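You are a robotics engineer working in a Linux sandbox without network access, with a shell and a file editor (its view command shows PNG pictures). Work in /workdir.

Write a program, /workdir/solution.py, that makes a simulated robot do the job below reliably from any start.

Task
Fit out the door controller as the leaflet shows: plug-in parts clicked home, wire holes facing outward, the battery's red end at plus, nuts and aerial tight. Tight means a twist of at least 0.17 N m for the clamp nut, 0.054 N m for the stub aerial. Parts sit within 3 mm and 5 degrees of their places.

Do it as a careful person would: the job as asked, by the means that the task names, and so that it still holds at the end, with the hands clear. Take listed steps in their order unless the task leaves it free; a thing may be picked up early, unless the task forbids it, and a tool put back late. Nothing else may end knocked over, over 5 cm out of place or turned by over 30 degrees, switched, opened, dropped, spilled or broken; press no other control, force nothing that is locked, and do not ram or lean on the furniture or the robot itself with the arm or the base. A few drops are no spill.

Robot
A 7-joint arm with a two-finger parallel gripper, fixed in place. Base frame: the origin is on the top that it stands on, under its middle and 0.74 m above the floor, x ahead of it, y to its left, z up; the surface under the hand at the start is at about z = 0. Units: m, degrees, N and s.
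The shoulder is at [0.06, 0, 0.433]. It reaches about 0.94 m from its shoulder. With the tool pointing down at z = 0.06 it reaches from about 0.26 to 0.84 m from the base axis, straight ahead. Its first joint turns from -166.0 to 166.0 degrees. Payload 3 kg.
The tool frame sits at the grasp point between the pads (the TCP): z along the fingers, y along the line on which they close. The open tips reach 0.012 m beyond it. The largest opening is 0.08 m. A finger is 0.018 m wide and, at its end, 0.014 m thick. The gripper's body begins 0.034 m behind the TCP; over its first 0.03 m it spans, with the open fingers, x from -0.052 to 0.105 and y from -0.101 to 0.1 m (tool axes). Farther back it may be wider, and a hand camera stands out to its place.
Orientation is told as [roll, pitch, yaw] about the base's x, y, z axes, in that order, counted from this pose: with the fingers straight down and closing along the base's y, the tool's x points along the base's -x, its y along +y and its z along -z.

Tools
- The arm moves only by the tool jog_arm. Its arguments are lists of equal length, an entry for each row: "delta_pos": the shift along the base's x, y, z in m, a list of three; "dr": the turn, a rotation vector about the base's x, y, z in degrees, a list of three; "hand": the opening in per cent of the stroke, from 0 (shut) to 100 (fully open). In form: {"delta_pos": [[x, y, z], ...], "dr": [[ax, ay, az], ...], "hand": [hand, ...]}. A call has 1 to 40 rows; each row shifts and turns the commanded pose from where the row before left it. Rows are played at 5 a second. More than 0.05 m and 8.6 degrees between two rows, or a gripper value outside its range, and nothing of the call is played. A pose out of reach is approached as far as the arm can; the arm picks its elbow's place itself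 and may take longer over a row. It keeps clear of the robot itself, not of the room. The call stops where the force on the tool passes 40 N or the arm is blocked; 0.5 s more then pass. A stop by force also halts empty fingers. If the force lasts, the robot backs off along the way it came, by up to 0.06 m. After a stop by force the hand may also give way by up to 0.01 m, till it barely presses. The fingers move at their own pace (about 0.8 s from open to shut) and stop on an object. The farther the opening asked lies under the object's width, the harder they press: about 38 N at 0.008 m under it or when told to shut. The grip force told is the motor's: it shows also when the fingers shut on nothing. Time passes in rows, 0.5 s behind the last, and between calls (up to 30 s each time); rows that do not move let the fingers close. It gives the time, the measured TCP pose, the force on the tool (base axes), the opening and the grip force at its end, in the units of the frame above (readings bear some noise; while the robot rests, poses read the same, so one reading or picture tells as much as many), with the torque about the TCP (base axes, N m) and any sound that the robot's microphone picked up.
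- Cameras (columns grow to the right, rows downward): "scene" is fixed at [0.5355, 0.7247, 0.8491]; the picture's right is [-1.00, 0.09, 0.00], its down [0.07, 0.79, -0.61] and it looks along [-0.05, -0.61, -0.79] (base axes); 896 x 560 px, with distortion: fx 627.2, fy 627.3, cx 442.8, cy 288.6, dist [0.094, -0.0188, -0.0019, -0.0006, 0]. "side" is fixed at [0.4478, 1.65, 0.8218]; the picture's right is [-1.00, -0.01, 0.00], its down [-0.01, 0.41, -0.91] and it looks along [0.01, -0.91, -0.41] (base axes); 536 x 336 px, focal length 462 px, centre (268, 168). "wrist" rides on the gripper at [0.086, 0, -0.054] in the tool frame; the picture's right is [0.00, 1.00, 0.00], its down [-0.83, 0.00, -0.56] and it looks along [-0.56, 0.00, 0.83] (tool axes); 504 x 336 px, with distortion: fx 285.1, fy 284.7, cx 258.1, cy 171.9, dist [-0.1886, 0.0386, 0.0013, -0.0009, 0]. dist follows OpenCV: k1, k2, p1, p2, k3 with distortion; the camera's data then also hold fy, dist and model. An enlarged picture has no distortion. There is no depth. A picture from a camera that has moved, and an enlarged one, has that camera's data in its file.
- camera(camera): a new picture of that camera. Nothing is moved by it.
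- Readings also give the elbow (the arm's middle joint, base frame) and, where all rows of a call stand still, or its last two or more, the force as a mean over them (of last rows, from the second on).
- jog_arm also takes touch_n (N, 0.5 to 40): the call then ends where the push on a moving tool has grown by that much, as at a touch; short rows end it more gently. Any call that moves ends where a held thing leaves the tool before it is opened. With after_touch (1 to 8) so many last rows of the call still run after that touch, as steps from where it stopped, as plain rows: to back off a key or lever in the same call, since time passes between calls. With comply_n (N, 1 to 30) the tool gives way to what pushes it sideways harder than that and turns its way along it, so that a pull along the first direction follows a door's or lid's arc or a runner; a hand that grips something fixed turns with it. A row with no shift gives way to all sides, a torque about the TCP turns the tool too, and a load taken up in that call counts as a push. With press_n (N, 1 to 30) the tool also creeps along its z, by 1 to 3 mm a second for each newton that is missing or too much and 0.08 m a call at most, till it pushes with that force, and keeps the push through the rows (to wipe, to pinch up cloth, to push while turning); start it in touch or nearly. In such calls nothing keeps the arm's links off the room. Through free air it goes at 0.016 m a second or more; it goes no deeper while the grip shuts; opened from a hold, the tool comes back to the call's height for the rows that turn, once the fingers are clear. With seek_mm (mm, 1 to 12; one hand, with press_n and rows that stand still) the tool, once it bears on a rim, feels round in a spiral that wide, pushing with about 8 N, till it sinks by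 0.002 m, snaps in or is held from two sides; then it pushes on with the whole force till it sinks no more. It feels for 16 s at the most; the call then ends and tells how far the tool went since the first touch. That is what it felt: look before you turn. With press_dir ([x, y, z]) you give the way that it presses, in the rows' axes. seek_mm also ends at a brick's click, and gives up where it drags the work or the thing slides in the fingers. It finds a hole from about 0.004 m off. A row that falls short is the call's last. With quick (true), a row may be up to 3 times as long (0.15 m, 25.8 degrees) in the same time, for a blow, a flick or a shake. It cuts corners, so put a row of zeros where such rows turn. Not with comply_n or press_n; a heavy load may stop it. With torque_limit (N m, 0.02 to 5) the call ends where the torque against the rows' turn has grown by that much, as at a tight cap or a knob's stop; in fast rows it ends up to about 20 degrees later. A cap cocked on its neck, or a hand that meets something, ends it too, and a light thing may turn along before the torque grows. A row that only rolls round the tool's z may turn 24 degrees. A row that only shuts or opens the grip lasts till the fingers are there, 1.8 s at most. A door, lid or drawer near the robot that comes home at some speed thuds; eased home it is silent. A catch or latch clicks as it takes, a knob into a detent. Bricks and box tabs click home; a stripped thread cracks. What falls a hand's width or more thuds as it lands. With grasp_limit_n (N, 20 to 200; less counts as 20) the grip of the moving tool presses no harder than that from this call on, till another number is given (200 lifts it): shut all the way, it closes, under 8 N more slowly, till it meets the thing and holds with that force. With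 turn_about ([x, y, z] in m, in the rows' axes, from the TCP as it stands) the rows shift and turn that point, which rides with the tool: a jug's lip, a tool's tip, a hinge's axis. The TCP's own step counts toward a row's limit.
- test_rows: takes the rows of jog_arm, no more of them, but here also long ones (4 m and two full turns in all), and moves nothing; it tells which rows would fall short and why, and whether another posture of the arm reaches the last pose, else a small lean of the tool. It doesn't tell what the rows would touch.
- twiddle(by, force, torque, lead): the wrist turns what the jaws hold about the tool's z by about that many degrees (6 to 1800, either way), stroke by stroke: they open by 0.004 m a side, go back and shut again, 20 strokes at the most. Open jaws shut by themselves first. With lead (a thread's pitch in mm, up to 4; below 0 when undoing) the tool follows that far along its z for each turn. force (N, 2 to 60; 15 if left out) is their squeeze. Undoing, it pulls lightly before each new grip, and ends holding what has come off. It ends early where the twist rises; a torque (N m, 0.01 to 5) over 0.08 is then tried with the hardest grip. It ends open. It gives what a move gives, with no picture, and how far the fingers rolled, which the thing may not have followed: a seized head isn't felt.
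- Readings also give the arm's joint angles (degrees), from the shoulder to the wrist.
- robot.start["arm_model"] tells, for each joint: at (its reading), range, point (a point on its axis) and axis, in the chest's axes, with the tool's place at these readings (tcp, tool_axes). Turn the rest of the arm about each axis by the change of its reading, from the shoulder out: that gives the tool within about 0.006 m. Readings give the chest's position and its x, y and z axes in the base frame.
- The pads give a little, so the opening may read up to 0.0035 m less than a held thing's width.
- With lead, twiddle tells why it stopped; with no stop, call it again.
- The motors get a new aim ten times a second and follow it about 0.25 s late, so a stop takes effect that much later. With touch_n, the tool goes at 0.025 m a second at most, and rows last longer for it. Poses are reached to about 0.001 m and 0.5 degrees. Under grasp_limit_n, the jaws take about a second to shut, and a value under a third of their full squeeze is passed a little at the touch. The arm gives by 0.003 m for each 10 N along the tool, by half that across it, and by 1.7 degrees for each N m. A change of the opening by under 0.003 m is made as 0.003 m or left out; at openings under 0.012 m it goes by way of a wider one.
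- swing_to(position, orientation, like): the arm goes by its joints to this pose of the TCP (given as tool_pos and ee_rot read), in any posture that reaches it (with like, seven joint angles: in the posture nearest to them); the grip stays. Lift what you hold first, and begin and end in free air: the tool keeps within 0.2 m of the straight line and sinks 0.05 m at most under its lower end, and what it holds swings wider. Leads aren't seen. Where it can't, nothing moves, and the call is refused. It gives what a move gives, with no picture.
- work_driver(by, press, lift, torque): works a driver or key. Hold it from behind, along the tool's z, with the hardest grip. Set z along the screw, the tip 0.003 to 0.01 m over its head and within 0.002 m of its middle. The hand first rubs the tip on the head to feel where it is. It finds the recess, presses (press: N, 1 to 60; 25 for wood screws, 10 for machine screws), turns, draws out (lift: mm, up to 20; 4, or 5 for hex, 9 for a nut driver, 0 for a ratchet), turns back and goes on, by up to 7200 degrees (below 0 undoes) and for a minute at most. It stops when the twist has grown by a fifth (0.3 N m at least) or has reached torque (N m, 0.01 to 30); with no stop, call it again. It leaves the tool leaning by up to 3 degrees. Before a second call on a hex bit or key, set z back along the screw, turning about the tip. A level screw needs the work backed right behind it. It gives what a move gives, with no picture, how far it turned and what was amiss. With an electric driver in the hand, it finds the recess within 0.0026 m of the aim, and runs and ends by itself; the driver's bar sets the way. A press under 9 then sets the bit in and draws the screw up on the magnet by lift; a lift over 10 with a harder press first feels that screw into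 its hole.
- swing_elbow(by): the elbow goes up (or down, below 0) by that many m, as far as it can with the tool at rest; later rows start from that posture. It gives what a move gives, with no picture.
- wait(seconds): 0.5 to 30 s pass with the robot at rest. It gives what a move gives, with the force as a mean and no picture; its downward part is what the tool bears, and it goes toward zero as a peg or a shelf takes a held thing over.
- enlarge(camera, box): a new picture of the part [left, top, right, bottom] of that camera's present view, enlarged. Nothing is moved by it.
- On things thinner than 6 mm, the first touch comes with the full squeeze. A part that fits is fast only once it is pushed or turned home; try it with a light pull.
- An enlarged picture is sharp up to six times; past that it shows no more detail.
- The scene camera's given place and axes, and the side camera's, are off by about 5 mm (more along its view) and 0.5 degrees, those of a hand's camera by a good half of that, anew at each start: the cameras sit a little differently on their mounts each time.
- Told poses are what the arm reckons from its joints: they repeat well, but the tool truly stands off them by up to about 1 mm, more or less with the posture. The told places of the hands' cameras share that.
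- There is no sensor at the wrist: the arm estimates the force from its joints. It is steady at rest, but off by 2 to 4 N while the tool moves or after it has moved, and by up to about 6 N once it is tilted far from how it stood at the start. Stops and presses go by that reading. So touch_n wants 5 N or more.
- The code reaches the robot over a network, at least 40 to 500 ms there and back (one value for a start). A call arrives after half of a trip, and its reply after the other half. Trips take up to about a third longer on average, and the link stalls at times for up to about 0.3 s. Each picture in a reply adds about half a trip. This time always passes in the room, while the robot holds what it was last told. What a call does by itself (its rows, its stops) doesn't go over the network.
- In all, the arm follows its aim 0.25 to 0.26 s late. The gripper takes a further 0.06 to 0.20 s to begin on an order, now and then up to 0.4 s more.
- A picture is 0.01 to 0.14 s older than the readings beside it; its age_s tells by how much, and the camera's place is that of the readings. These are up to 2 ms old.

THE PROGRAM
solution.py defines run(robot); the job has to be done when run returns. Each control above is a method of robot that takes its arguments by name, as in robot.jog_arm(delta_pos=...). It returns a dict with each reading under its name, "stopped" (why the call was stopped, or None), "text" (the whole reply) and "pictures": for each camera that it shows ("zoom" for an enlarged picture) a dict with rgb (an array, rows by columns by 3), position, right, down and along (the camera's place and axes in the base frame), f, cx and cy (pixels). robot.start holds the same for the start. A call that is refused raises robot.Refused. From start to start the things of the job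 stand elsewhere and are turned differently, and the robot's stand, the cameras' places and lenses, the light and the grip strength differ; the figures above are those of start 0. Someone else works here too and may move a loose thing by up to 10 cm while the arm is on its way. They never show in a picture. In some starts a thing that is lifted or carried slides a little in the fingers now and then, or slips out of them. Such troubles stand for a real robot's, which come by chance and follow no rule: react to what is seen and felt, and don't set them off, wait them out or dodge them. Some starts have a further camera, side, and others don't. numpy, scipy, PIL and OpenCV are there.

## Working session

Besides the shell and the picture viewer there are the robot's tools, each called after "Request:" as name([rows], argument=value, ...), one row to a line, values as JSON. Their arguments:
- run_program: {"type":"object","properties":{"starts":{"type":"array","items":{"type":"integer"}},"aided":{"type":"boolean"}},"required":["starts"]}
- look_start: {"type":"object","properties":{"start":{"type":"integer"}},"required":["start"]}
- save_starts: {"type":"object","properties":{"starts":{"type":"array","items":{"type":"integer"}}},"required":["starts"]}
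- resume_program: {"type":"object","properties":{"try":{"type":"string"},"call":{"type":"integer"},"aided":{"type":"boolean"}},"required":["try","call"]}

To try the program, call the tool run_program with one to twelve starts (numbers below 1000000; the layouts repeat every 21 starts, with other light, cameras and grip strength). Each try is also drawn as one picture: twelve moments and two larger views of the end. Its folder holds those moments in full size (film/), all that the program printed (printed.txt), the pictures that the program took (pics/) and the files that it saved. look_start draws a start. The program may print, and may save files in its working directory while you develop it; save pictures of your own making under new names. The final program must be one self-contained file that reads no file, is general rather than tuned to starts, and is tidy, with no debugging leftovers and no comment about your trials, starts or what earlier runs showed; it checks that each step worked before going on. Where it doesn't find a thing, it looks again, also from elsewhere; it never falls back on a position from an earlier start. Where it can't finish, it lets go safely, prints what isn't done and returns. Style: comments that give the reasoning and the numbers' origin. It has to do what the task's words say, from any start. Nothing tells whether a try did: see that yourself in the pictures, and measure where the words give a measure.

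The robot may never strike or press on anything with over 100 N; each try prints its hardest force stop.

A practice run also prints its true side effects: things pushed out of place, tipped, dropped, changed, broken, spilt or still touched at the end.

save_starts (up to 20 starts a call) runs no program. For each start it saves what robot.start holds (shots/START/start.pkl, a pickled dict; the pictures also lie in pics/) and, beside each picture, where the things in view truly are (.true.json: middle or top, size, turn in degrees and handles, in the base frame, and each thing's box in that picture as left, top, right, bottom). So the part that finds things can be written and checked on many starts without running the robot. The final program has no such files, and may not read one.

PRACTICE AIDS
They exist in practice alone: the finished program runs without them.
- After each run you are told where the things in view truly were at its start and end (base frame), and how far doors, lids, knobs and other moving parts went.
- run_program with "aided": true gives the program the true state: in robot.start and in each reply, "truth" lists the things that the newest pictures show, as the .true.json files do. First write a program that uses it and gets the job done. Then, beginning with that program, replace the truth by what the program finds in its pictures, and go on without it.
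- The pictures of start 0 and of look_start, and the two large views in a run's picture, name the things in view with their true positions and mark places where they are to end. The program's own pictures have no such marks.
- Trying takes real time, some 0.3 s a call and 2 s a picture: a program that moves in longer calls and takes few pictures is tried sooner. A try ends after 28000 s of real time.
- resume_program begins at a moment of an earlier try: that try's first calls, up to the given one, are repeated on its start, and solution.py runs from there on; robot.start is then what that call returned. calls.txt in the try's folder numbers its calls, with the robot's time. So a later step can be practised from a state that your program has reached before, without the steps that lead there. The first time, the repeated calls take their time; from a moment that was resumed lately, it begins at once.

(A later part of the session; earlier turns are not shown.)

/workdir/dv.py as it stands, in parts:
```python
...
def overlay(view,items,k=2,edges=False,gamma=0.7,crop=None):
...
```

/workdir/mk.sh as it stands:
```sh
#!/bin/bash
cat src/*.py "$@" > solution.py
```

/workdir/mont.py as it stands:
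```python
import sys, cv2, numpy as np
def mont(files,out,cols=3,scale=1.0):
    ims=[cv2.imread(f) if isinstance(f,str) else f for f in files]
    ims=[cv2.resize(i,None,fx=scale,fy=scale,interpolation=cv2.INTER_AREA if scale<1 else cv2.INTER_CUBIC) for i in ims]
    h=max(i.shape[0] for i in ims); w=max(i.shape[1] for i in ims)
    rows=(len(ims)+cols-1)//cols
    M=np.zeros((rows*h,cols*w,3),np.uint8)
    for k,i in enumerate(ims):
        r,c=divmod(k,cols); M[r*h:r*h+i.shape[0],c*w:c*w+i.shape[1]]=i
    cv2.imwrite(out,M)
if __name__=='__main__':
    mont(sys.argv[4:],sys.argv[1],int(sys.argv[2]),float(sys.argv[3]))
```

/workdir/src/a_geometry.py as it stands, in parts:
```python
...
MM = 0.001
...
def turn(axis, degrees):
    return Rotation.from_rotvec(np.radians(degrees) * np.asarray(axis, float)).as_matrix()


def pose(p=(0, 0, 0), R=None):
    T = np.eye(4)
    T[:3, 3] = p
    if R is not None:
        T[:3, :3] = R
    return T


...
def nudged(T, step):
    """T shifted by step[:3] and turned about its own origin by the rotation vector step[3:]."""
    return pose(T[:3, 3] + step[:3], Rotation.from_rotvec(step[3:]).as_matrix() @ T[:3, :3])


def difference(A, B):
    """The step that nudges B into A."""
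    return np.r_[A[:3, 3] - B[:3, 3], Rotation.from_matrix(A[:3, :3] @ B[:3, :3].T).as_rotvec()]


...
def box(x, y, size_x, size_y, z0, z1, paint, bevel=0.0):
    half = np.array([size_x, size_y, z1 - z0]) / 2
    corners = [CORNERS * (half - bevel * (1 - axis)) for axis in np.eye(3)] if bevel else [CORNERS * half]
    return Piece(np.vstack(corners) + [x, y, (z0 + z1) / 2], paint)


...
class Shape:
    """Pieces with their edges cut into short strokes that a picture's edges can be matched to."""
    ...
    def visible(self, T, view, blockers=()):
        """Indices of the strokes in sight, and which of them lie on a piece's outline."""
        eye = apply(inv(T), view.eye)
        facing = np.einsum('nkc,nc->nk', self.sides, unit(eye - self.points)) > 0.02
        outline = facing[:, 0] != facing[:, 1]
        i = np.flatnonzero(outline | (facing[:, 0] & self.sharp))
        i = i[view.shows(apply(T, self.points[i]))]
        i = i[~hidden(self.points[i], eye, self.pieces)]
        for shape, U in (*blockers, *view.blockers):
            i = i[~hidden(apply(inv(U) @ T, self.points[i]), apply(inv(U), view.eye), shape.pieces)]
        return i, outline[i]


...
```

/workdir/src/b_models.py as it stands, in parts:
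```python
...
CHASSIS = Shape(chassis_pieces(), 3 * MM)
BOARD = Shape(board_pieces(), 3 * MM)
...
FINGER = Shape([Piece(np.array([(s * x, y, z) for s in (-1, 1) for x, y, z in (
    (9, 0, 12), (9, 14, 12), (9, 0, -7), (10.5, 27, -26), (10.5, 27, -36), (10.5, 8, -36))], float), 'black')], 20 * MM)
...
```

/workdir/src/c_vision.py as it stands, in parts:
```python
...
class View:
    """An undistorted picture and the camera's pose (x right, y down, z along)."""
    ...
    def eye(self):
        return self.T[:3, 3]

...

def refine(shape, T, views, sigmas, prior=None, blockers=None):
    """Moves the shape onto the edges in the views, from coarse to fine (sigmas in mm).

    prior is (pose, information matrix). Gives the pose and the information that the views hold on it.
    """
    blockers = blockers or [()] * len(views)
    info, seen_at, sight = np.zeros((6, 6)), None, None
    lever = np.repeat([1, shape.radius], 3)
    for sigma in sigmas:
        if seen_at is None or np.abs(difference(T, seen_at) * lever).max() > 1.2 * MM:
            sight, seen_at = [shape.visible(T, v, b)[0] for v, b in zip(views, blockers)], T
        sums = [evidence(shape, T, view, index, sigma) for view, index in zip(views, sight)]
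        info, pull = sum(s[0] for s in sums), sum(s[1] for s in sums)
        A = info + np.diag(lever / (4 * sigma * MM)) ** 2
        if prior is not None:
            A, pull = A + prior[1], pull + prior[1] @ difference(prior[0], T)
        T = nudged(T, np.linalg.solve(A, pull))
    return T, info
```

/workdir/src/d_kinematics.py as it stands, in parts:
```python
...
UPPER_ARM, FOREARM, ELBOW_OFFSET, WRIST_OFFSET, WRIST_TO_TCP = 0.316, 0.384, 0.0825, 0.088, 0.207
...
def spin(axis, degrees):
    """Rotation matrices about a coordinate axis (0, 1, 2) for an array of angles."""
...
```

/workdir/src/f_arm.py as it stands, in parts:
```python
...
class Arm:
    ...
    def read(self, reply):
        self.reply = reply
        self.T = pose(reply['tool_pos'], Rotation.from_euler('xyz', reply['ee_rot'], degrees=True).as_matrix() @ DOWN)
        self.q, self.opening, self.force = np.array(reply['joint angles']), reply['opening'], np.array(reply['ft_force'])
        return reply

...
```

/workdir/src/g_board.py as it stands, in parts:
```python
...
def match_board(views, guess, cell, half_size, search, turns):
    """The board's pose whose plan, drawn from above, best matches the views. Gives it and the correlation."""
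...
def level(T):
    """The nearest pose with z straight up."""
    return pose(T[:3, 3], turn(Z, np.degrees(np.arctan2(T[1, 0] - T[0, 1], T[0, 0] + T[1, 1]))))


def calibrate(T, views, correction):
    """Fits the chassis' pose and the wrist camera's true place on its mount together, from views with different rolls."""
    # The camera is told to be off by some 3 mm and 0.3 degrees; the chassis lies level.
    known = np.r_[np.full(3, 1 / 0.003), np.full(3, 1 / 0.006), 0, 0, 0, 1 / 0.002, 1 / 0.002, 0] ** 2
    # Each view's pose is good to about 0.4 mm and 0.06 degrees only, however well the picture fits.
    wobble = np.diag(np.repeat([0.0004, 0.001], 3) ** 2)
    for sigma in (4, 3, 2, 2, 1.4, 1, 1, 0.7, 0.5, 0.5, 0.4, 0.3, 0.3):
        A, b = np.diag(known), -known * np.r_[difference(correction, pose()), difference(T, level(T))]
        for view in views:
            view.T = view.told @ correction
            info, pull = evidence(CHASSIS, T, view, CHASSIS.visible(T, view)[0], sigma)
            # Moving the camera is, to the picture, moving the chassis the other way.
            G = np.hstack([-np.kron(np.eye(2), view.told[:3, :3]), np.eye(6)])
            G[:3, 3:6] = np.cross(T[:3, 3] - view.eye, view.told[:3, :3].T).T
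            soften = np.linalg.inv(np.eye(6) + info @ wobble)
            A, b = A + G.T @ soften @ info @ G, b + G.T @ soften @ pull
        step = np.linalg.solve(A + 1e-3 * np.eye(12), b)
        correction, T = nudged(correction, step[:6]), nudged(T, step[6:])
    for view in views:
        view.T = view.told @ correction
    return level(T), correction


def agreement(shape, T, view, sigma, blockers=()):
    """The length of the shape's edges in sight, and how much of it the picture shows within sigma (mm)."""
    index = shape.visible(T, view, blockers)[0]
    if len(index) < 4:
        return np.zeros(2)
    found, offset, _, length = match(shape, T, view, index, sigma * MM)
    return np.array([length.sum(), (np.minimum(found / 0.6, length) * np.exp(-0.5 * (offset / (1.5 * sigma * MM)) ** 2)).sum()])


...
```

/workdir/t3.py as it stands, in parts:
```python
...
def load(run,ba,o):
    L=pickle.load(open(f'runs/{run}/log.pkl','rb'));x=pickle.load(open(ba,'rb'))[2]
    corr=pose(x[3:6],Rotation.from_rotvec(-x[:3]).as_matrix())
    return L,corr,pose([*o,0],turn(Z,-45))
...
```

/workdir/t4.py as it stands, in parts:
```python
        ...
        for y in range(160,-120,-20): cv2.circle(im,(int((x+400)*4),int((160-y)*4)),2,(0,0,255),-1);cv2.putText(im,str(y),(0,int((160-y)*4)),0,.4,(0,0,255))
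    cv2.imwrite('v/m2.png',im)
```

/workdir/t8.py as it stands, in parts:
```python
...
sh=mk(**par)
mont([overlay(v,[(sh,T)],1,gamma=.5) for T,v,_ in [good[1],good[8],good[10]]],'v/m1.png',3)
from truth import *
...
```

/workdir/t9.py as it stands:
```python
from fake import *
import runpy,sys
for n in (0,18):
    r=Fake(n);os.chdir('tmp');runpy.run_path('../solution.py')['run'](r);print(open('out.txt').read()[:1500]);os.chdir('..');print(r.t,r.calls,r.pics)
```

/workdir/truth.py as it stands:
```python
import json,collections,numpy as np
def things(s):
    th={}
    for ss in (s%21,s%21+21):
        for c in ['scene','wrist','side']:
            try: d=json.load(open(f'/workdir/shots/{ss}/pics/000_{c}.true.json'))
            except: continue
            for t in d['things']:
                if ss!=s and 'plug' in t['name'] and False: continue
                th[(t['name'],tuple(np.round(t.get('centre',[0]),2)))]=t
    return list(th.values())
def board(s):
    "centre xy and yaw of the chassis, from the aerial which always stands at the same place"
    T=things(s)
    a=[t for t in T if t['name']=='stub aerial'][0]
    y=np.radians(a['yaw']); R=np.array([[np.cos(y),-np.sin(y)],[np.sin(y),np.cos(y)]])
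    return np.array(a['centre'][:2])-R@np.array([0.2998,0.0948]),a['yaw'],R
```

```bash
cd /workdir && cat >> src/d_kinematics.py <<'E'

    def postures(self, T, step=10.0):
        """For n TCP poses, the postures (n, m, 7) that reach them, the last joint sampled; NaN where none does."""
        q7 = np.arange(self.low[6] + 4, self.high[6], step)
        last = T[:, None, :3, :3] @ spin(2, -q7)
        to_wrist = T[:, None, :3, 3] - last @ [-WRIST_OFFSET, 0, WRIST_TO_TCP] - self.shoulder
        a, b = np.hypot(UPPER_ARM, ELBOW_OFFSET), np.hypot(FOREARM, ELBOW_OFFSET)
        with np.errstate(invalid='ignore', divide='ignore'):
            # The elbow's angle follows from the distance between shoulder and wrist centre.
            q4 = (np.arccos(((to_wrist ** 2).sum(-1) - a * a - b * b) / (2 * a * b))
                  + np.arctan2(ELBOW_OFFSET, UPPER_ARM) + np.arctan2(ELBOW_OFFSET, FOREARM))
            # That same line, in the forearm's axes and in those of the last link, gives joints 5 and 6.
            u = ELBOW_OFFSET * (np.cos(q4) - 1) - UPPER_ARM * np.sin(q4)
            w = ELBOW_OFFSET * np.sin(q4) + UPPER_ARM * np.cos(q4) + FOREARM
            seen = np.einsum('nmij,nmi->nmj', last, to_wrist)
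            q5 = np.arcsin(-seen[..., 1] / u)
            q5 = np.concatenate([q5, np.where(q5 > 0, np.pi, -np.pi) - q5], 1)
            q4, u, w, seen, last = (np.concatenate([v, v], 1) for v in (q4, u, w, seen, last))
            q6 = np.arctan2(u * np.cos(q5), w) - np.arctan2(seen[..., 0], seen[..., 2])
            q4, q5, q6 = np.degrees([q4, q5, (q6 + np.pi / 2) % (2 * np.pi) - np.pi / 2])
            upper = last @ spin(1, -q6) @ spin(2, -q5) @ spin(1, -q4)
            q1, q2, q3 = np.degrees([np.arctan2(upper[..., 1, 2], upper[..., 0, 2]), np.arccos(upper[..., 2, 2]),
                                     np.arctan2(upper[..., 2, 1], -upper[..., 2, 0])])
            q = np.stack([q1, q2, q3, q4, q5, q6, np.broadcast_to(np.tile(q7, 2), q1.shape)], -1)
            # The shoulder reaches the same pose bent the other way.
            other = q * [1, -1, 1, 1, 1, 1, 1] - 180 * np.sign(q) * [1, 0, 1, 0, 0, 0, 0]
            q = np.concatenate([q, other], 1)
            q[~((q > self.low) & (q < self.high)).all(-1)] = np.nan
        return q
E
which git; mkdir -p bak; cat > snap.sh <<'E'
#!/bin/bash
d=bak/$(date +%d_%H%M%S)_$1; mkdir -p $d; cp -r src $d/; echo $d
E
chmod +x snap.sh; ./snap.sh first; ./mk.sh e4.py; sed -i 's/(0,18)/(2,8)/; s/\[:1500\]/[-200:]/' t9.py; python3 t9.py
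```

```text
bak/29_093354_first
chassis 0.5650447106042656
56.   20.]
22 23.0 109.9 look clamp nut [3, 3, 3, 3, 3, 3, 3, 3, 3, 3, 2, 3, 3, 3, 1] [-140.   14.  -20.  160.   64.   73.  -10.]
22 23.0 109.9 battery clamp 1 no place to look from
22 23.0 109.9 end

110.26112905557724 116 73
chassis 0.5586122746754333
, 3, 2, 3, 3, 3, 3, 2, 3] [-80.  34. -17. 110.   2.  92. -10.]
20 43.6 121.4 look battery clamp [3, 3, 3, 3, 3, 3, 3, 3, 3, 2, 3, 3, 3, 3, 3, 3] [-48.  13.  -2. 152. -41.  69.  20.]
20 43.6 121.4 end

121.55821429460188 127 78
which: no git in (/usr/local/sbin:/usr/local/bin:/usr/sbin:/usr/bin:/sbin:/bin)
```

Request:
run_program(starts=[0,1,2,5,8,12], aided=true)

```text
start 0: the program ran to its end; ended at 113 s after 112 calls; force stops 0; side effects: none; picture: runs/010_start0/film.png
truly, at the start (base frame, m): standby battery middle [0.283, -0.078, 0.036], turned -135.0 degrees; battery clamp middle [0.186, 0.16, 0.005], turned 2.0 degrees; orange terminal plug middle [0.669, 0.226, 0.016], turned -78.0 degrees; green terminal plug middle [0.69, 0.351, 0.016], turned -113.0 degrees; blue terminal plug middle [0.765, 0.323, 0.012], turned 133.0 degrees; grey terminal plug middle [0.627, 0.291, 0.016], turned -68.0 degrees; lock relay middle [0.797, 0.263, 0.019], turned -110.0 degrees; lock relay middle [0.798, 0.122, 0.011], turned 14.0 degrees; purple plug-in fuse middle [0.484, 0.356, 0.003], turned -9.0 degrees; red plug-in fuse middle [0.551, 0.323, 0.007], turned -24.0 degrees; speech card middle [0.65, 0.114, 0.024], turned -135.0 degrees; radio module middle [0.231, -0.163, 0.018], turned 27.0 degrees; clamp nut middle [0.277, -0.185, 0.016], turned -47.0 degrees; clamp nut middle [0.249, -0.245, 0.016], turned 133.0 degrees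; stub aerial middle [0.304, -0.233, 0.041], turned -135.0 degrees; controller chassis middle [0.449, 0.046, 0.046], turned -135.0 degrees
truly, at the end (base frame, m): standby battery middle [0.283, -0.078, 0.036], turned -135.0 degrees; battery clamp middle [0.186, 0.16, 0.005], turned 2.0 degrees; orange terminal plug middle [0.669, 0.226, 0.016], turned -78.0 degrees; green terminal plug middle [0.69, 0.351, 0.016], turned -113.0 degrees; blue terminal plug middle [0.765, 0.323, 0.012], turned 133.0 degrees; grey terminal plug middle [0.627, 0.291, 0.016], turned -68.0 degrees; lock relay middle [0.797, 0.263, 0.019], turned -110.0 degrees; lock relay middle [0.798, 0.122, 0.011], turned 14.0 degrees; purple plug-in fuse middle [0.484, 0.356, 0.003], turned -9.0 degrees; red plug-in fuse middle [0.551, 0.323, 0.007], turned -24.0 degrees; speech card middle [0.65, 0.114, 0.024], turned -135.0 degrees; radio module middle [0.231, -0.163, 0.018], turned 27.0 degrees; clamp nut middle [0.277, -0.185, 0.016], turned -47.0 degrees; clamp nut middle [0.249, -0.245, 0.016], turned 133.0 degrees; stub aerial middle [0.304, -0.233, 0.041], turned -135.0 degrees; yellow duster middle [0.35, -0.451, 0.021], its own corners [[0.441, -0.48, 0.001], [0.352, -0.515, 0.001], [0.365, -0.508, 0.003], [0.374, -0.348, 0.001]], 22% lying open
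chassis 0.5057531231838007

start 1: the program ran to its end; ended at 128 s after 120 calls; force stops 0; side effects: none; picture: runs/010_start1/film.png
truly, at the start (base frame, m): standby battery middle [0.573, -0.212, 0.036], turned -45.0 degrees; battery clamp middle [0.8, -0.225, 0.013], turned -59.0 degrees; orange terminal plug middle [0.269, 0.141, 0.02], turned -45.0 degrees; green terminal plug middle [0.144, 0.314, 0.008], turned -77.0 degrees; blue terminal plug middle [0.224, 0.224, 0.016], turned -46.0 degrees; grey terminal plug middle [0.189, 0.085, 0.016], turned -97.0 degrees; lock relay middle [0.36, 0.233, 0.019], turned 125.0 degrees; lock relay middle [0.407, 0.197, 0.019], turned 48.0 degrees; purple plug-in fuse middle [0.172, 0.243, 0.012], turned -102.0 degrees; red plug-in fuse middle [0.297, 0.178, 0.011], turned 93.0 degrees; speech card middle [0.381, 0.155, 0.024], turned -45.0 degrees; radio module middle [0.734, -0.263, 0.018], turned 110.0 degrees; clamp nut middle [0.673, -0.232, 0.016], turned -73.0 degrees; clamp nut middle [0.708, -0.332, 0.016], turned 83.0 degrees; stub aerial middle [0.728, -0.191, 0.041], turned -45.0 degrees; controller chassis middle [0.449, -0.046, 0.046], turned -45.0 degrees
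truly, at the end (base frame, m): standby battery middle [0.573, -0.212, 0.036], turned -45.0 degrees; battery clamp middle [0.8, -0.225, 0.013], turned -59.0 degrees; orange terminal plug middle [0.269, 0.141, 0.02], turned -45.0 degrees; green terminal plug middle [0.144, 0.314, 0.008], turned -77.0 degrees; blue terminal plug middle [0.224, 0.224, 0.016], turned -46.0 degrees; grey terminal plug middle [0.189, 0.085, 0.016], turned -97.0 degrees; lock relay middle [0.36, 0.233, 0.019], turned 125.0 degrees; lock relay middle [0.407, 0.197, 0.019], turned 48.0 degrees; purple plug-in fuse middle [0.172, 0.243, 0.012], turned -102.0 degrees; red plug-in fuse middle [0.297, 0.178, 0.011], turned 93.0 degrees; speech card middle [0.381, 0.155, 0.024], turned -45.0 degrees; radio module middle [0.734, -0.263, 0.018], turned 110.0 degrees; clamp nut middle [0.673, -0.232, 0.016], turned -73.0 degrees; clamp nut middle [0.708, -0.332, 0.016], turned 83.0 degrees; stub aerial middle [0.728, -0.191, 0.041], turned -45.0 degrees
chassis 0.5555717436530375

start 2: the program ran to its end; ended at 95 s after 110 calls; force stops 0; side effects: none; picture: runs/010_start2/film.png
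truly, at the start (base frame, m): standby battery middle [0.145, -0.255, 0.036], turned -180.0 degrees; battery clamp middle [-0.029, -0.437, 0.013], turned 120.0 degrees; orange terminal plug middle [0.61, -0.29, 0.02], turned 180.0 degrees; green terminal plug middle [0.758, -0.203, 0.014], turned 78.0 degrees; blue terminal plug middle [0.691, -0.317, 0.016], turned -108.0 degrees; grey terminal plug middle [0.627, -0.249, 0.017], turned -7.0 degrees; lock relay middle [0.736, -0.268, 0.019], turned -36.0 degrees; lock relay middle [0.648, -0.327, 0.019], turned -177.0 degrees; purple plug-in fuse middle [0.545, -0.419, 0.011], turned -114.0 degrees; red plug-in fuse middle [0.839, -0.29, 0.003], turned -11.0 degrees; speech card middle [0.54, -0.379, 0.024], turned -180.0 degrees; radio module middle [0.095, -0.449, 0.015], turned -95.0 degrees; clamp nut middle [0.014, -0.272, 0.016], turned 148.0 degrees; stub aerial middle [0.05, -0.38, 0.041], turned -180.0 degrees; controller chassis middle [0.35, -0.285, 0.046], turned -180.0 degrees; controller kit board middle [0.35, -0.305, 0.009], turned -180.0 degrees
truly, at the end (base frame, m): standby battery middle [0.145, -0.255, 0.036], turned -180.0 degrees; battery clamp middle [-0.029, -0.437, 0.013], turned 120.0 degrees; orange terminal plug middle [0.61, -0.29, 0.02], turned 180.0 degrees; green terminal plug middle [0.758, -0.203, 0.014], turned 78.0 degrees; blue terminal plug middle [0.691, -0.317, 0.016], turned -108.0 degrees; grey terminal plug middle [0.627, -0.249, 0.017], turned -7.0 degrees; lock relay middle [0.736, -0.268, 0.019], turned -36.0 degrees; lock relay middle [0.648, -0.327, 0.019], turned -177.0 degrees; purple plug-in fuse middle [0.545, -0.419, 0.011], turned -114.0 degrees; red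 plug-in fuse middle [0.839, -0.29, 0.003], turned -11.0 degrees; speech card middle [0.54, -0.379, 0.024], turned -180.0 degrees; radio module middle [0.095, -0.449, 0.015], turned -95.0 degrees; clamp nut middle [0.014, -0.272, 0.016], turned 148.0 degrees; clamp nut middle [-0.011, -0.33, 0.016], turned 131.0 degrees; stub aerial middle [0.05, -0.38, 0.041], turned -180.0 degrees; yellow duster middle [-0.071, -0.566, 0.021], its own corners [[-0.028, -0.652, 0.001], [-0.116, -0.613, 0.001], [-0.101, -0.617, 0.003], [0.019, -0.51, 0.001]], 22% lying open
chassis 0.4237205281659927

start 5: the program ran to its end; ended at 126 s after 117 calls; force stops 0; side effects: none; picture: runs/010_start5/film.png
truly, at the start (base frame, m): standby battery middle [0.255, 0.145, 0.036], turned -90.0 degrees; battery clamp middle [0.22, 0.035, 0.013], turned -90.0 degrees; orange terminal plug middle [0.314, 0.611, 0.016], turned -129.0 degrees; green terminal plug middle [0.256, 0.757, 0.013], turned 46.0 degrees; blue terminal plug middle [0.305, 0.655, 0.016], turned -103.0 degrees; grey terminal plug middle [0.191, 0.622, 0.016], turned 101.0 degrees; lock relay middle [0.182, 0.726, 0.019], turned 153.0 degrees; lock relay middle [0.345, 0.719, 0.019], turned 136.0 degrees; purple plug-in fuse middle [0.387, 0.667, 0.011], turned 89.0 degrees; red plug-in fuse middle [0.303, 0.736, 0.011], turned 101.0 degrees; speech card middle [0.379, 0.54, 0.024], turned -90.0 degrees; radio module middle [0.419, 0.126, 0.018], turned -58.0 degrees; clamp nut middle [0.274, 0.068, 0.016], turned 7.0 degrees; clamp nut middle [0.27, -0.012, 0.016], turned -165.0 degrees; stub aerial middle [0.38, 0.05, 0.041], turned -90.0 degrees; controller chassis middle [0.285,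 0.35, 0.046], turned -90.0 degrees
truly, at the end (base frame, m): standby battery middle [0.255, 0.145, 0.036], turned -90.0 degrees; battery clamp middle [0.22, 0.035, 0.013], turned -90.0 degrees; orange terminal plug middle [0.314, 0.611, 0.016], turned -129.0 degrees; green terminal plug middle [0.256, 0.757, 0.013], turned 46.0 degrees; blue terminal plug middle [0.305, 0.655, 0.016], turned -103.0 degrees; grey terminal plug middle [0.191, 0.622, 0.016], turned 101.0 degrees; lock relay middle [0.182, 0.726, 0.019], turned 153.0 degrees; lock relay middle [0.345, 0.719, 0.019], turned 136.0 degrees; purple plug-in fuse middle [0.387, 0.667, 0.011], turned 89.0 degrees; red plug-in fuse middle [0.303, 0.736, 0.011], turned 101.0 degrees; speech card middle [0.379, 0.54, 0.024], turned -90.0 degrees; radio module middle [0.419, 0.126, 0.018], turned -58.0 degrees; clamp nut middle [0.274, 0.068, 0.016], turned 7.0 degrees; clamp nut middle [0.27, -0.012, 0.016], turned -165.0 degrees; stub aerial middle [0.38, 0.05, 0.041], turned -90.0 degrees; yellow duster middle [0.567, -0.072, 0.021], its own corners [[0.652, -0.028, 0.001], [0.613, -0.116, 0.001], [0.617, -0.101, 0.003], [0.511, 0.018, 0.001]], 22% lying open
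chassis 0.4230488954485808

start 8: the program ran to its end; ended at 118 s after 120 calls; force stops 0; side effects: none; picture: runs/010_start8/film.png
truly, at the start (base frame, m): standby battery middle [0.195, -0.205, 0.036], turned 180.0 degrees; battery clamp middle [0.001, -0.305, 0.013], turned -47.0 degrees; orange terminal plug middle [0.7, -0.245, 0.016], turned 176.0 degrees; green terminal plug middle [0.78, -0.175, 0.016], turned 106.0 degrees; blue terminal plug middle [0.809, -0.274, 0.014], turned 70.0 degrees; grey terminal plug middle [0.66, -0.18, 0.02], turned 180.0 degrees; lock relay middle [0.704, -0.168, 0.019], turned 96.0 degrees; lock relay middle [0.556, -0.365, 0.019], turned 73.0 degrees; purple plug-in fuse middle [0.679, -0.333, 0.019], turned 76.0 degrees; red plug-in fuse middle [0.77, -0.134, 0.011], turned -62.0 degrees; speech card middle [0.59, -0.329, 0.024], turned 180.0 degrees; radio module middle [0.254, -0.025, 0.01], turned 137.0 degrees; clamp nut middle [0.11, -0.24, 0.016], turned 180.0 degrees; clamp nut middle [-0.012, -0.191, 0.011], turned -71.0 degrees; stub aerial middle [0.1, -0.33, 0.041], turned 180.0 degrees; controller chassis middle [0.4, -0.235, 0.046], turned 180.0 degrees
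truly, at the end (base frame, m): standby battery middle [0.195, -0.205, 0.036], turned 180.0 degrees; battery clamp middle [0.001, -0.305, 0.013], turned -47.0 degrees; orange terminal plug middle [0.7, -0.245, 0.016], turned 176.0 degrees; green terminal plug middle [0.78, -0.175, 0.016], turned 106.0 degrees; blue terminal plug middle [0.809, -0.274, 0.014], turned 70.0 degrees; grey terminal plug middle [0.66, -0.18, 0.02], turned 180.0 degrees; lock relay middle [0.704, -0.168, 0.019], turned 96.0 degrees; lock relay middle [0.556, -0.365, 0.019], turned 73.0 degrees; purple plug-in fuse middle [0.679, -0.333, 0.019], turned 76.0 degrees; red plug-in fuse middle [0.77, -0.134, 0.011], turned -62.0 degrees; speech card middle [0.59, -0.329, 0.024], turned 180.0 degrees; radio module middle [0.254, -0.025, 0.01], turned 137.0 degrees; clamp nut middle [0.11, -0.24, 0.016], turned 180.0 degrees; clamp nut middle [-0.012, -0.191, 0.011], turned -71.0 degrees; stub aerial middle [0.1, -0.33, 0.041], turned 180.0 degrees; yellow duster middle [-0.022, -0.517, 0.021], its own corners [[0.022, -0.602, 0.001], [-0.066, -0.563, 0.001], [-0.051, -0.567, 0.003], [0.068, -0.461, 0.001]], 22% lying open
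chassis 0.4887765378686012

start 12: the program ran to its end; ended at 152 s after 118 calls; force stops 0; side effects: none; picture: runs/010_start12/film.png
truly, at the start (base frame, m): standby battery middle [0.283, -0.007, 0.036], turned -135.0 degrees; battery clamp middle [0.246, -0.198, 0.013], turned 11.0 degrees; orange terminal plug middle [0.665, 0.332, 0.016], turned -50.0 degrees; green terminal plug middle [0.665, 0.43, 0.018], turned 121.0 degrees; blue terminal plug middle [0.756, 0.368, 0.016], turned -179.0 degrees; grey terminal plug middle [0.594, 0.34, 0.02], turned -135.0 degrees; lock relay middle [0.713, 0.5, 0.011], turned -51.0 degrees; lock relay middle [0.735, 0.172, 0.016], turned 50.0 degrees; purple plug-in fuse middle [0.699, 0.143, 0.007], turned 45.0 degrees; red plug-in fuse middle [0.759, 0.209, 0.011], turned 156.0 degrees; speech card middle [0.65, 0.185, 0.024], turned -135.0 degrees; radio module middle [0.488, -0.044, 0.018], turned -123.0 degrees; clamp nut middle [0.248, -0.092, 0.016], turned -135.0 degrees; clamp nut middle [0.198, -0.27, 0.008], turned 109.0 degrees; stub aerial middle [0.304, -0.163, 0.041], turned -135.0 degrees; controller chassis middle [0.449, 0.117, 0.046], turned -135.0 degrees
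truly, at the end (base frame, m): standby battery middle [0.283, -0.007, 0.036], turned -135.0 degrees; battery clamp middle [0.246, -0.198, 0.013], turned 11.0 degrees; orange terminal plug middle [0.665, 0.332, 0.016], turned -50.0 degrees; green terminal plug middle [0.665, 0.43, 0.018], turned 121.0 degrees; blue terminal plug middle [0.756, 0.368, 0.016], turned -179.0 degrees; grey terminal plug middle [0.594, 0.34, 0.02], turned -135.0 degrees; lock relay middle [0.713, 0.5, 0.011], turned -51.0 degrees; lock relay middle [0.735, 0.172, 0.016], turned 50.0 degrees; purple plug-in fuse middle [0.699, 0.143, 0.007], turned 45.0 degrees; red plug-in fuse middle [0.759, 0.209, 0.011], turned 156.0 degrees; speech card middle [0.65, 0.185, 0.024], turned -135.0 degrees; radio module middle [0.488, -0.044, 0.018], turned -123.0 degrees; clamp nut middle [0.248, -0.092, 0.016], turned -135.0 degrees; clamp nut middle [0.198, -0.27, 0.008], turned 109.0 degrees; stub aerial middle [0.304, -0.163, 0.041], turned -135.0 degrees; yellow duster middle [0.35, -0.38, 0.021], its own corners [[0.441, -0.41, 0.001], [0.352, -0.445, 0.001], [0.365, -0.437, 0.003], [0.374, -0.278, 0.001]], 22% lying open
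chassis 0.5058141639260466
```

```bash
cd /workdir; for d in runs/010*; do echo $d $(cat $d/printed.txt | tail -3); cut -c1-150 $d/out.txt | awk 'NR<5||/steep|no |end/' | tr -s ' ' | tr '\n' ' '; echo; stat -c %y $d/log.pkl; done
```

```text
runs/010_start0 chassis 0.5057531231838007
66 7.1 32.7 [[-0.705 0.7092 0. 0.4491]  [-0.7092 -0.705 0. 0.0478]  [ 0. 0. 1. -0.0012]  [ 0. 0. 0. 1. ]] [ 2.65 0.43 1.8 0.17 -0.42 0.17] 100 8.2 50.6 steep 0.33 0.15 no place to look from 134 9.2 70.4 lock relay 0 no place to look from 207 11.6 113.2 end 
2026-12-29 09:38:53.293475304 +0000
runs/010_start1 chassis 0.5555717436530375
57 7.5 30.0 [[ 7.064e-01 7.078e-01 0.000e+00 4.489e-01]  [-7.078e-01 7.064e-01 0.000e+00 -4.640e-02]  [ 0.000e+00 0.000e+00 1.000e+00 1.000e-04]  [ 0.000e+00 0.000e+00 0.000e+00 1.000e+00]] [-0.24 -1.42 0.21 -0.29 0.27 0.25] 72 8.1 38.9 steep -0.36 -0.11 no place to look from 72 8.1 38.9 -0.36 -0.11 no place to look from 83 8.4 45.4 steep 0.33 0.15 no place to look from 233 12.0 127.4 end 
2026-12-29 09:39:52.829472630 +0000
runs/010_start12 chassis 0.5058141639260466
66 6.4 33.0 [[-7.070e-01 7.073e-01 0.000e+00 4.492e-01]  [-7.073e-01 -7.070e-01 0.000e+00 1.175e-01]  [ 0.000e+00 0.000e+00 1.000e+00 -7.000e-04]  [ 0.000e+00 0.000e+00 0.000e+00 1.000e+00]] [ 6.16 3.67 -1.98 0.22 -0.44 0.09] 105 7.4 54.0 steep 0.33 0.15 no place to look from 156 8.6 83.6 red plug-in fuse 1 no place to look from 264 10.4 150.9 end 
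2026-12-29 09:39:49.353472786 +0000
runs/010_start2 chassis 0.4237205281659927
57 6.1 28.1 [[-1.000e+00 -6.300e-03 0.000e+00 3.504e-01]  [ 6.300e-03 -1.000e+00 0.000e+00 -2.838e-01]  [ 0.000e+00 0.000e+00 1.000e+00 -7.000e-04]  [ 0.000e+00 0.000e+00 0.000e+00 1.000e+00]] [ 1.63 -1.64 -5.55 -0.39 -0.19 0.36] 86 7.2 42.0 steep 0.33 0.15 no place to look from 162 10.2 86.4 radio module 2 no place to look from 176 10.4 94.5 battery clamp 1 no place to look from 176 10.4 94.5 end 
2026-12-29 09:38:24.485476598 +0000
runs/010_start5 chassis 0.4230488954485808
70 6.8 38.6 [[-1.450e-02 9.999e-01 0.000e+00 2.848e-01]  [-9.999e-01 -1.450e-02 0.000e+00 3.512e-01]  [ 0.000e+00 0.000e+00 1.000e+00 -4.000e-04]  [ 0.000e+00 0.000e+00 0.000e+00 1.000e+00]] [ 2.76 3.66 -6.94 -0.09 0.09 0.94] 102 7.8 56.9 steep 0.33 0.15 no place to look from 226 10.6 125.7 end 
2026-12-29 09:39:45.177472974 +0000
runs/010_start8 chassis 0.4887765378686012
68 7.3 32.6 [[-1. 0.0086 0. 0.4006]  [-0.0086 -1. 0. -0.2353]  [ 0. 0. 1. -0.001 ]  [ 0. 0. 0. 1. ]] [ 1.64 1.66 -3.55 -0.38 -0.46 -0.58] 98 8.3 47.7 steep 0.33 0.15 no place to look from 214 12.2 117.6 end 
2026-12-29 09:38:57.413475119 +0000
```

```bash
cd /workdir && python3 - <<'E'
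s=open('src/g_board.py').read()
a=s.index("def calibrate");b=s.index("def agreement")
s=s[:a]+'''def calibrate(T, views, correction):
    """Fits the chassis' pose and the wrist camera's true place on its mount together, from views with different rolls."""
    # The camera is told to be off by some 3 mm and 0.3 degrees; the chassis lies level.
    known = np.r_[np.full(3, 1 / 0.004), np.full(3, 1 / 0.006), 0, 0, 0, 1 / 0.002, 1 / 0.002, 0] ** 2
    # The arm's told pose is good to about 0.4 mm and 0.06 degrees only, however well a picture fits.
    wobble = np.diag(np.repeat([0.0004, 0.001], 3) ** 2)
    for sigmas in ((5, 4, 3, 3, 2, 2, 2, 1.4, 1.4, 1, 1, 0.7), (2, 1.4, 1, 1, 0.7, 0.7, 0.5), (0.7, 0.5, 0.5, 0.4, 0.3, 0.3)):
        terms = []
        for view in views:
            view.T = view.told @ correction
            seen, info = refine(CHASSIS, T, [view], sigmas, (T, belief(15, 1.0, 5.0)))
            # Moving the camera is, to the picture, moving the chassis the other way.
            G = np.hstack([-np.kron(np.eye(2), view.told[:3, :3]), np.eye(6)])
            G[:3, 3:6] = np.cross(T[:3, 3] - view.eye, view.told[:3, :3].T).T
            terms.append((G, np.linalg.solve(np.eye(6) + info @ wobble, info), difference(seen, T)))
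        trust = np.ones(len(views))
        for _ in range(6):
            A = np.diag(known) + sum(w * G.T @ W @ G for w, (G, W, _) in zip(trust, terms))
            b = sum(w * G.T @ W @ d for w, (G, W, d) in zip(trust, terms))
            step = np.linalg.solve(A, b - known * np.r_[difference(correction, pose()), difference(T, level(T))])
            # A view whose fit went astray loses its say.
            trust = np.array([1 / (1 + (d - G @ step) @ W @ (d - G @ step) / 20) for G, W, d in terms])
        correction, T = nudged(correction, step[:6]), nudged(T, step[6:])
    for view in views:
        view.T = view.told @ correction
    return level(T), correction


'''+s[b:]
open('src/g_board.py','w').write(s)
s=open('src/c_vision.py').read()
s=s.replace('''def refine(shape''','''def belief(shift, tilt, yaw):
    """The information matrix of a pose known to `shift` mm, `tilt` degrees out of level and `yaw` degrees."""
    return np.diag(np.r_[np.full(3, shift * MM), np.radians([tilt, tilt, yaw])] ** -2.0)


def refine(shape''')
open('src/c_vision.py','w').write(s)
E
cat > ds.py <<'E'
from dv import *
from truth import board as tboard, things as tthings
def unpack(d,corr=None):
    v=View(cv2.imdecode(d['jpg'],1),d['f'],d['c'],d['T'] if corr is None else d['told']@corr);v.told=d['told'];v.blockers=[(FINGER,T) for T in d['bl']];return v
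def logs(): return sorted(glob.glob('/workdir/runs/01[0-2]_start*/log.pkl'),key=lambda p:int(p.split('start')[1].split('/')[0]))
def num(p): return int(p.split('start')[1].split('/')[0])
E
cat > t9.py <<'E'
from ds import *
ims=[]
for p in logs():
    L=pickle.load(open(p,'rb'));V=[unpack(d,pose()) for d in L['first']];c,yaw,_=tboard(num(p));Bt=pose([*c,0],turn(Z,yaw));t0=time.time()
    B,s1=match_board(V[:3],pose((.35,0,0)),6*MM,(.42,.18),.5,range(0,360,3));e1=difference(B,Bt)
    B,s2=match_board(V[3:4],B,1.5*MM,(.15,.09),.04,np.arange(-5,5.1,.5));e2=difference(B,Bt)
    B,corr=calibrate(B,V[3:],pose());u=[1e3,1e3,1e3,57,57,57]
    print(num(p),round(s1,2),(e1*u)[[0,1,5]].round(1),round(s2,2),(e2*u)[[0,1,5]].round(1),(difference(B,Bt)*u).round(2),(difference(corr,pose())*u).round(2),[round(a[1]/a[0],2) for a in (agreement(CHASSIS,B,v,.4) for v in V[3:])],round(time.time()-t0,1))
    pickle.dump((B,corr),open(p.replace('log.pkl','cal.pkl'),'wb'))
    ims.append(overlay(unpack(L['pads'][1],corr),[(Shape([box(0,4.2,17.4,8.4,-5.7,11.9,'b')]),L['pads'][1]['bl'][0])],1,gamma=.5)[:,60:400])
    if num(p)==5: big=overlay(V[5],[(CHASSIS,B),(BOARD,B,(),(255,0,0))],2,gamma=.7)
mont(ims,'v/m1.png',3);cv2.imwrite('v/m2.png',big)
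E
sed -i 's/for shape, U in (\*blockers, \*view.blockers):/for shape, U in (*blockers, *view.blockers):/' src/a_geometry.py; python3 t9.py
```

```text
0 0.78 [ 2.9  4.9 -0. ] 0.67 [ 1.8  3.8 -0.5] [ 0.05  1.68 -1.35  0.    0.    0.11] [ 2.36 -0.1   1.9   0.1  -0.39  0.19] [np.float64(0.44), np.float64(0.44), np.float64(0.43), np.float64(0.45), np.float64(0.41), np.float64(0.38)] 6.9
1 0.72 [-1.4 -0.6 -0. ] 0.72 [-0.3 -1.7  0.5] [-0.07 -0.05  0.21  0.    0.    0.05] [ 0.78 -1.69  0.23 -0.31  0.15  0.16] [np.float64(0.5), np.float64(0.39), np.float64(0.45), np.float64(0.49), np.float64(0.51), np.float64(0.46)] 6.9
2 0.8 [0.2 3.2 0. ] 0.74 [ 0.2  1.7 -0.5] [ 0.47  1.11 -0.49  0.    0.   -0.22] [ 1.14 -1.55 -5.58 -0.37 -0.17  0.17] [np.float64(0.38), np.float64(0.35), np.float64(0.25), np.float64(0.38), np.float64(0.38), np.float64(0.36)] 6.9
5 0.73 [-1.2 -1.8 -0. ] 0.71 [ 0.3 -3.3 -0.5] [-0.27  1.42 -0.43  0.    0.   -0.71] [ 3.38  3.03 -7.07 -0.17  0.02  0.84] [np.float64(0.37), np.float64(0.33), np.float64(0.36), np.float64(0.33), np.float64(0.38), np.float64(0.32)] 7.2
8 0.77 [-1.8  7.2  0. ] 0.75 [ 1.2  4.2 -0.5] [ 0.96 -0.16 -2.13  0.    0.   -0.67] [-0.86  5.16 -2.61  0.01 -0.16  0.58] [np.float64(0.44), np.float64(0.38), np.float64(0.38), np.float64(0.24), np.float64(0.45), np.float64(0.45)] 6.1
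12 0.8 [-1.4 -1.5 -0. ] 0.73 [-1.4  0.6  0.5] [ 0.3   1.56 -0.82  0.    0.   -0.17] [ 5.46  4.03 -2.05  0.26 -0.34  0.28] [np.float64(0.43), np.float64(0.4), np.float64(0.38), np.float64(0.45), np.float64(0.42), np.float64(0.45)] 6.0
```

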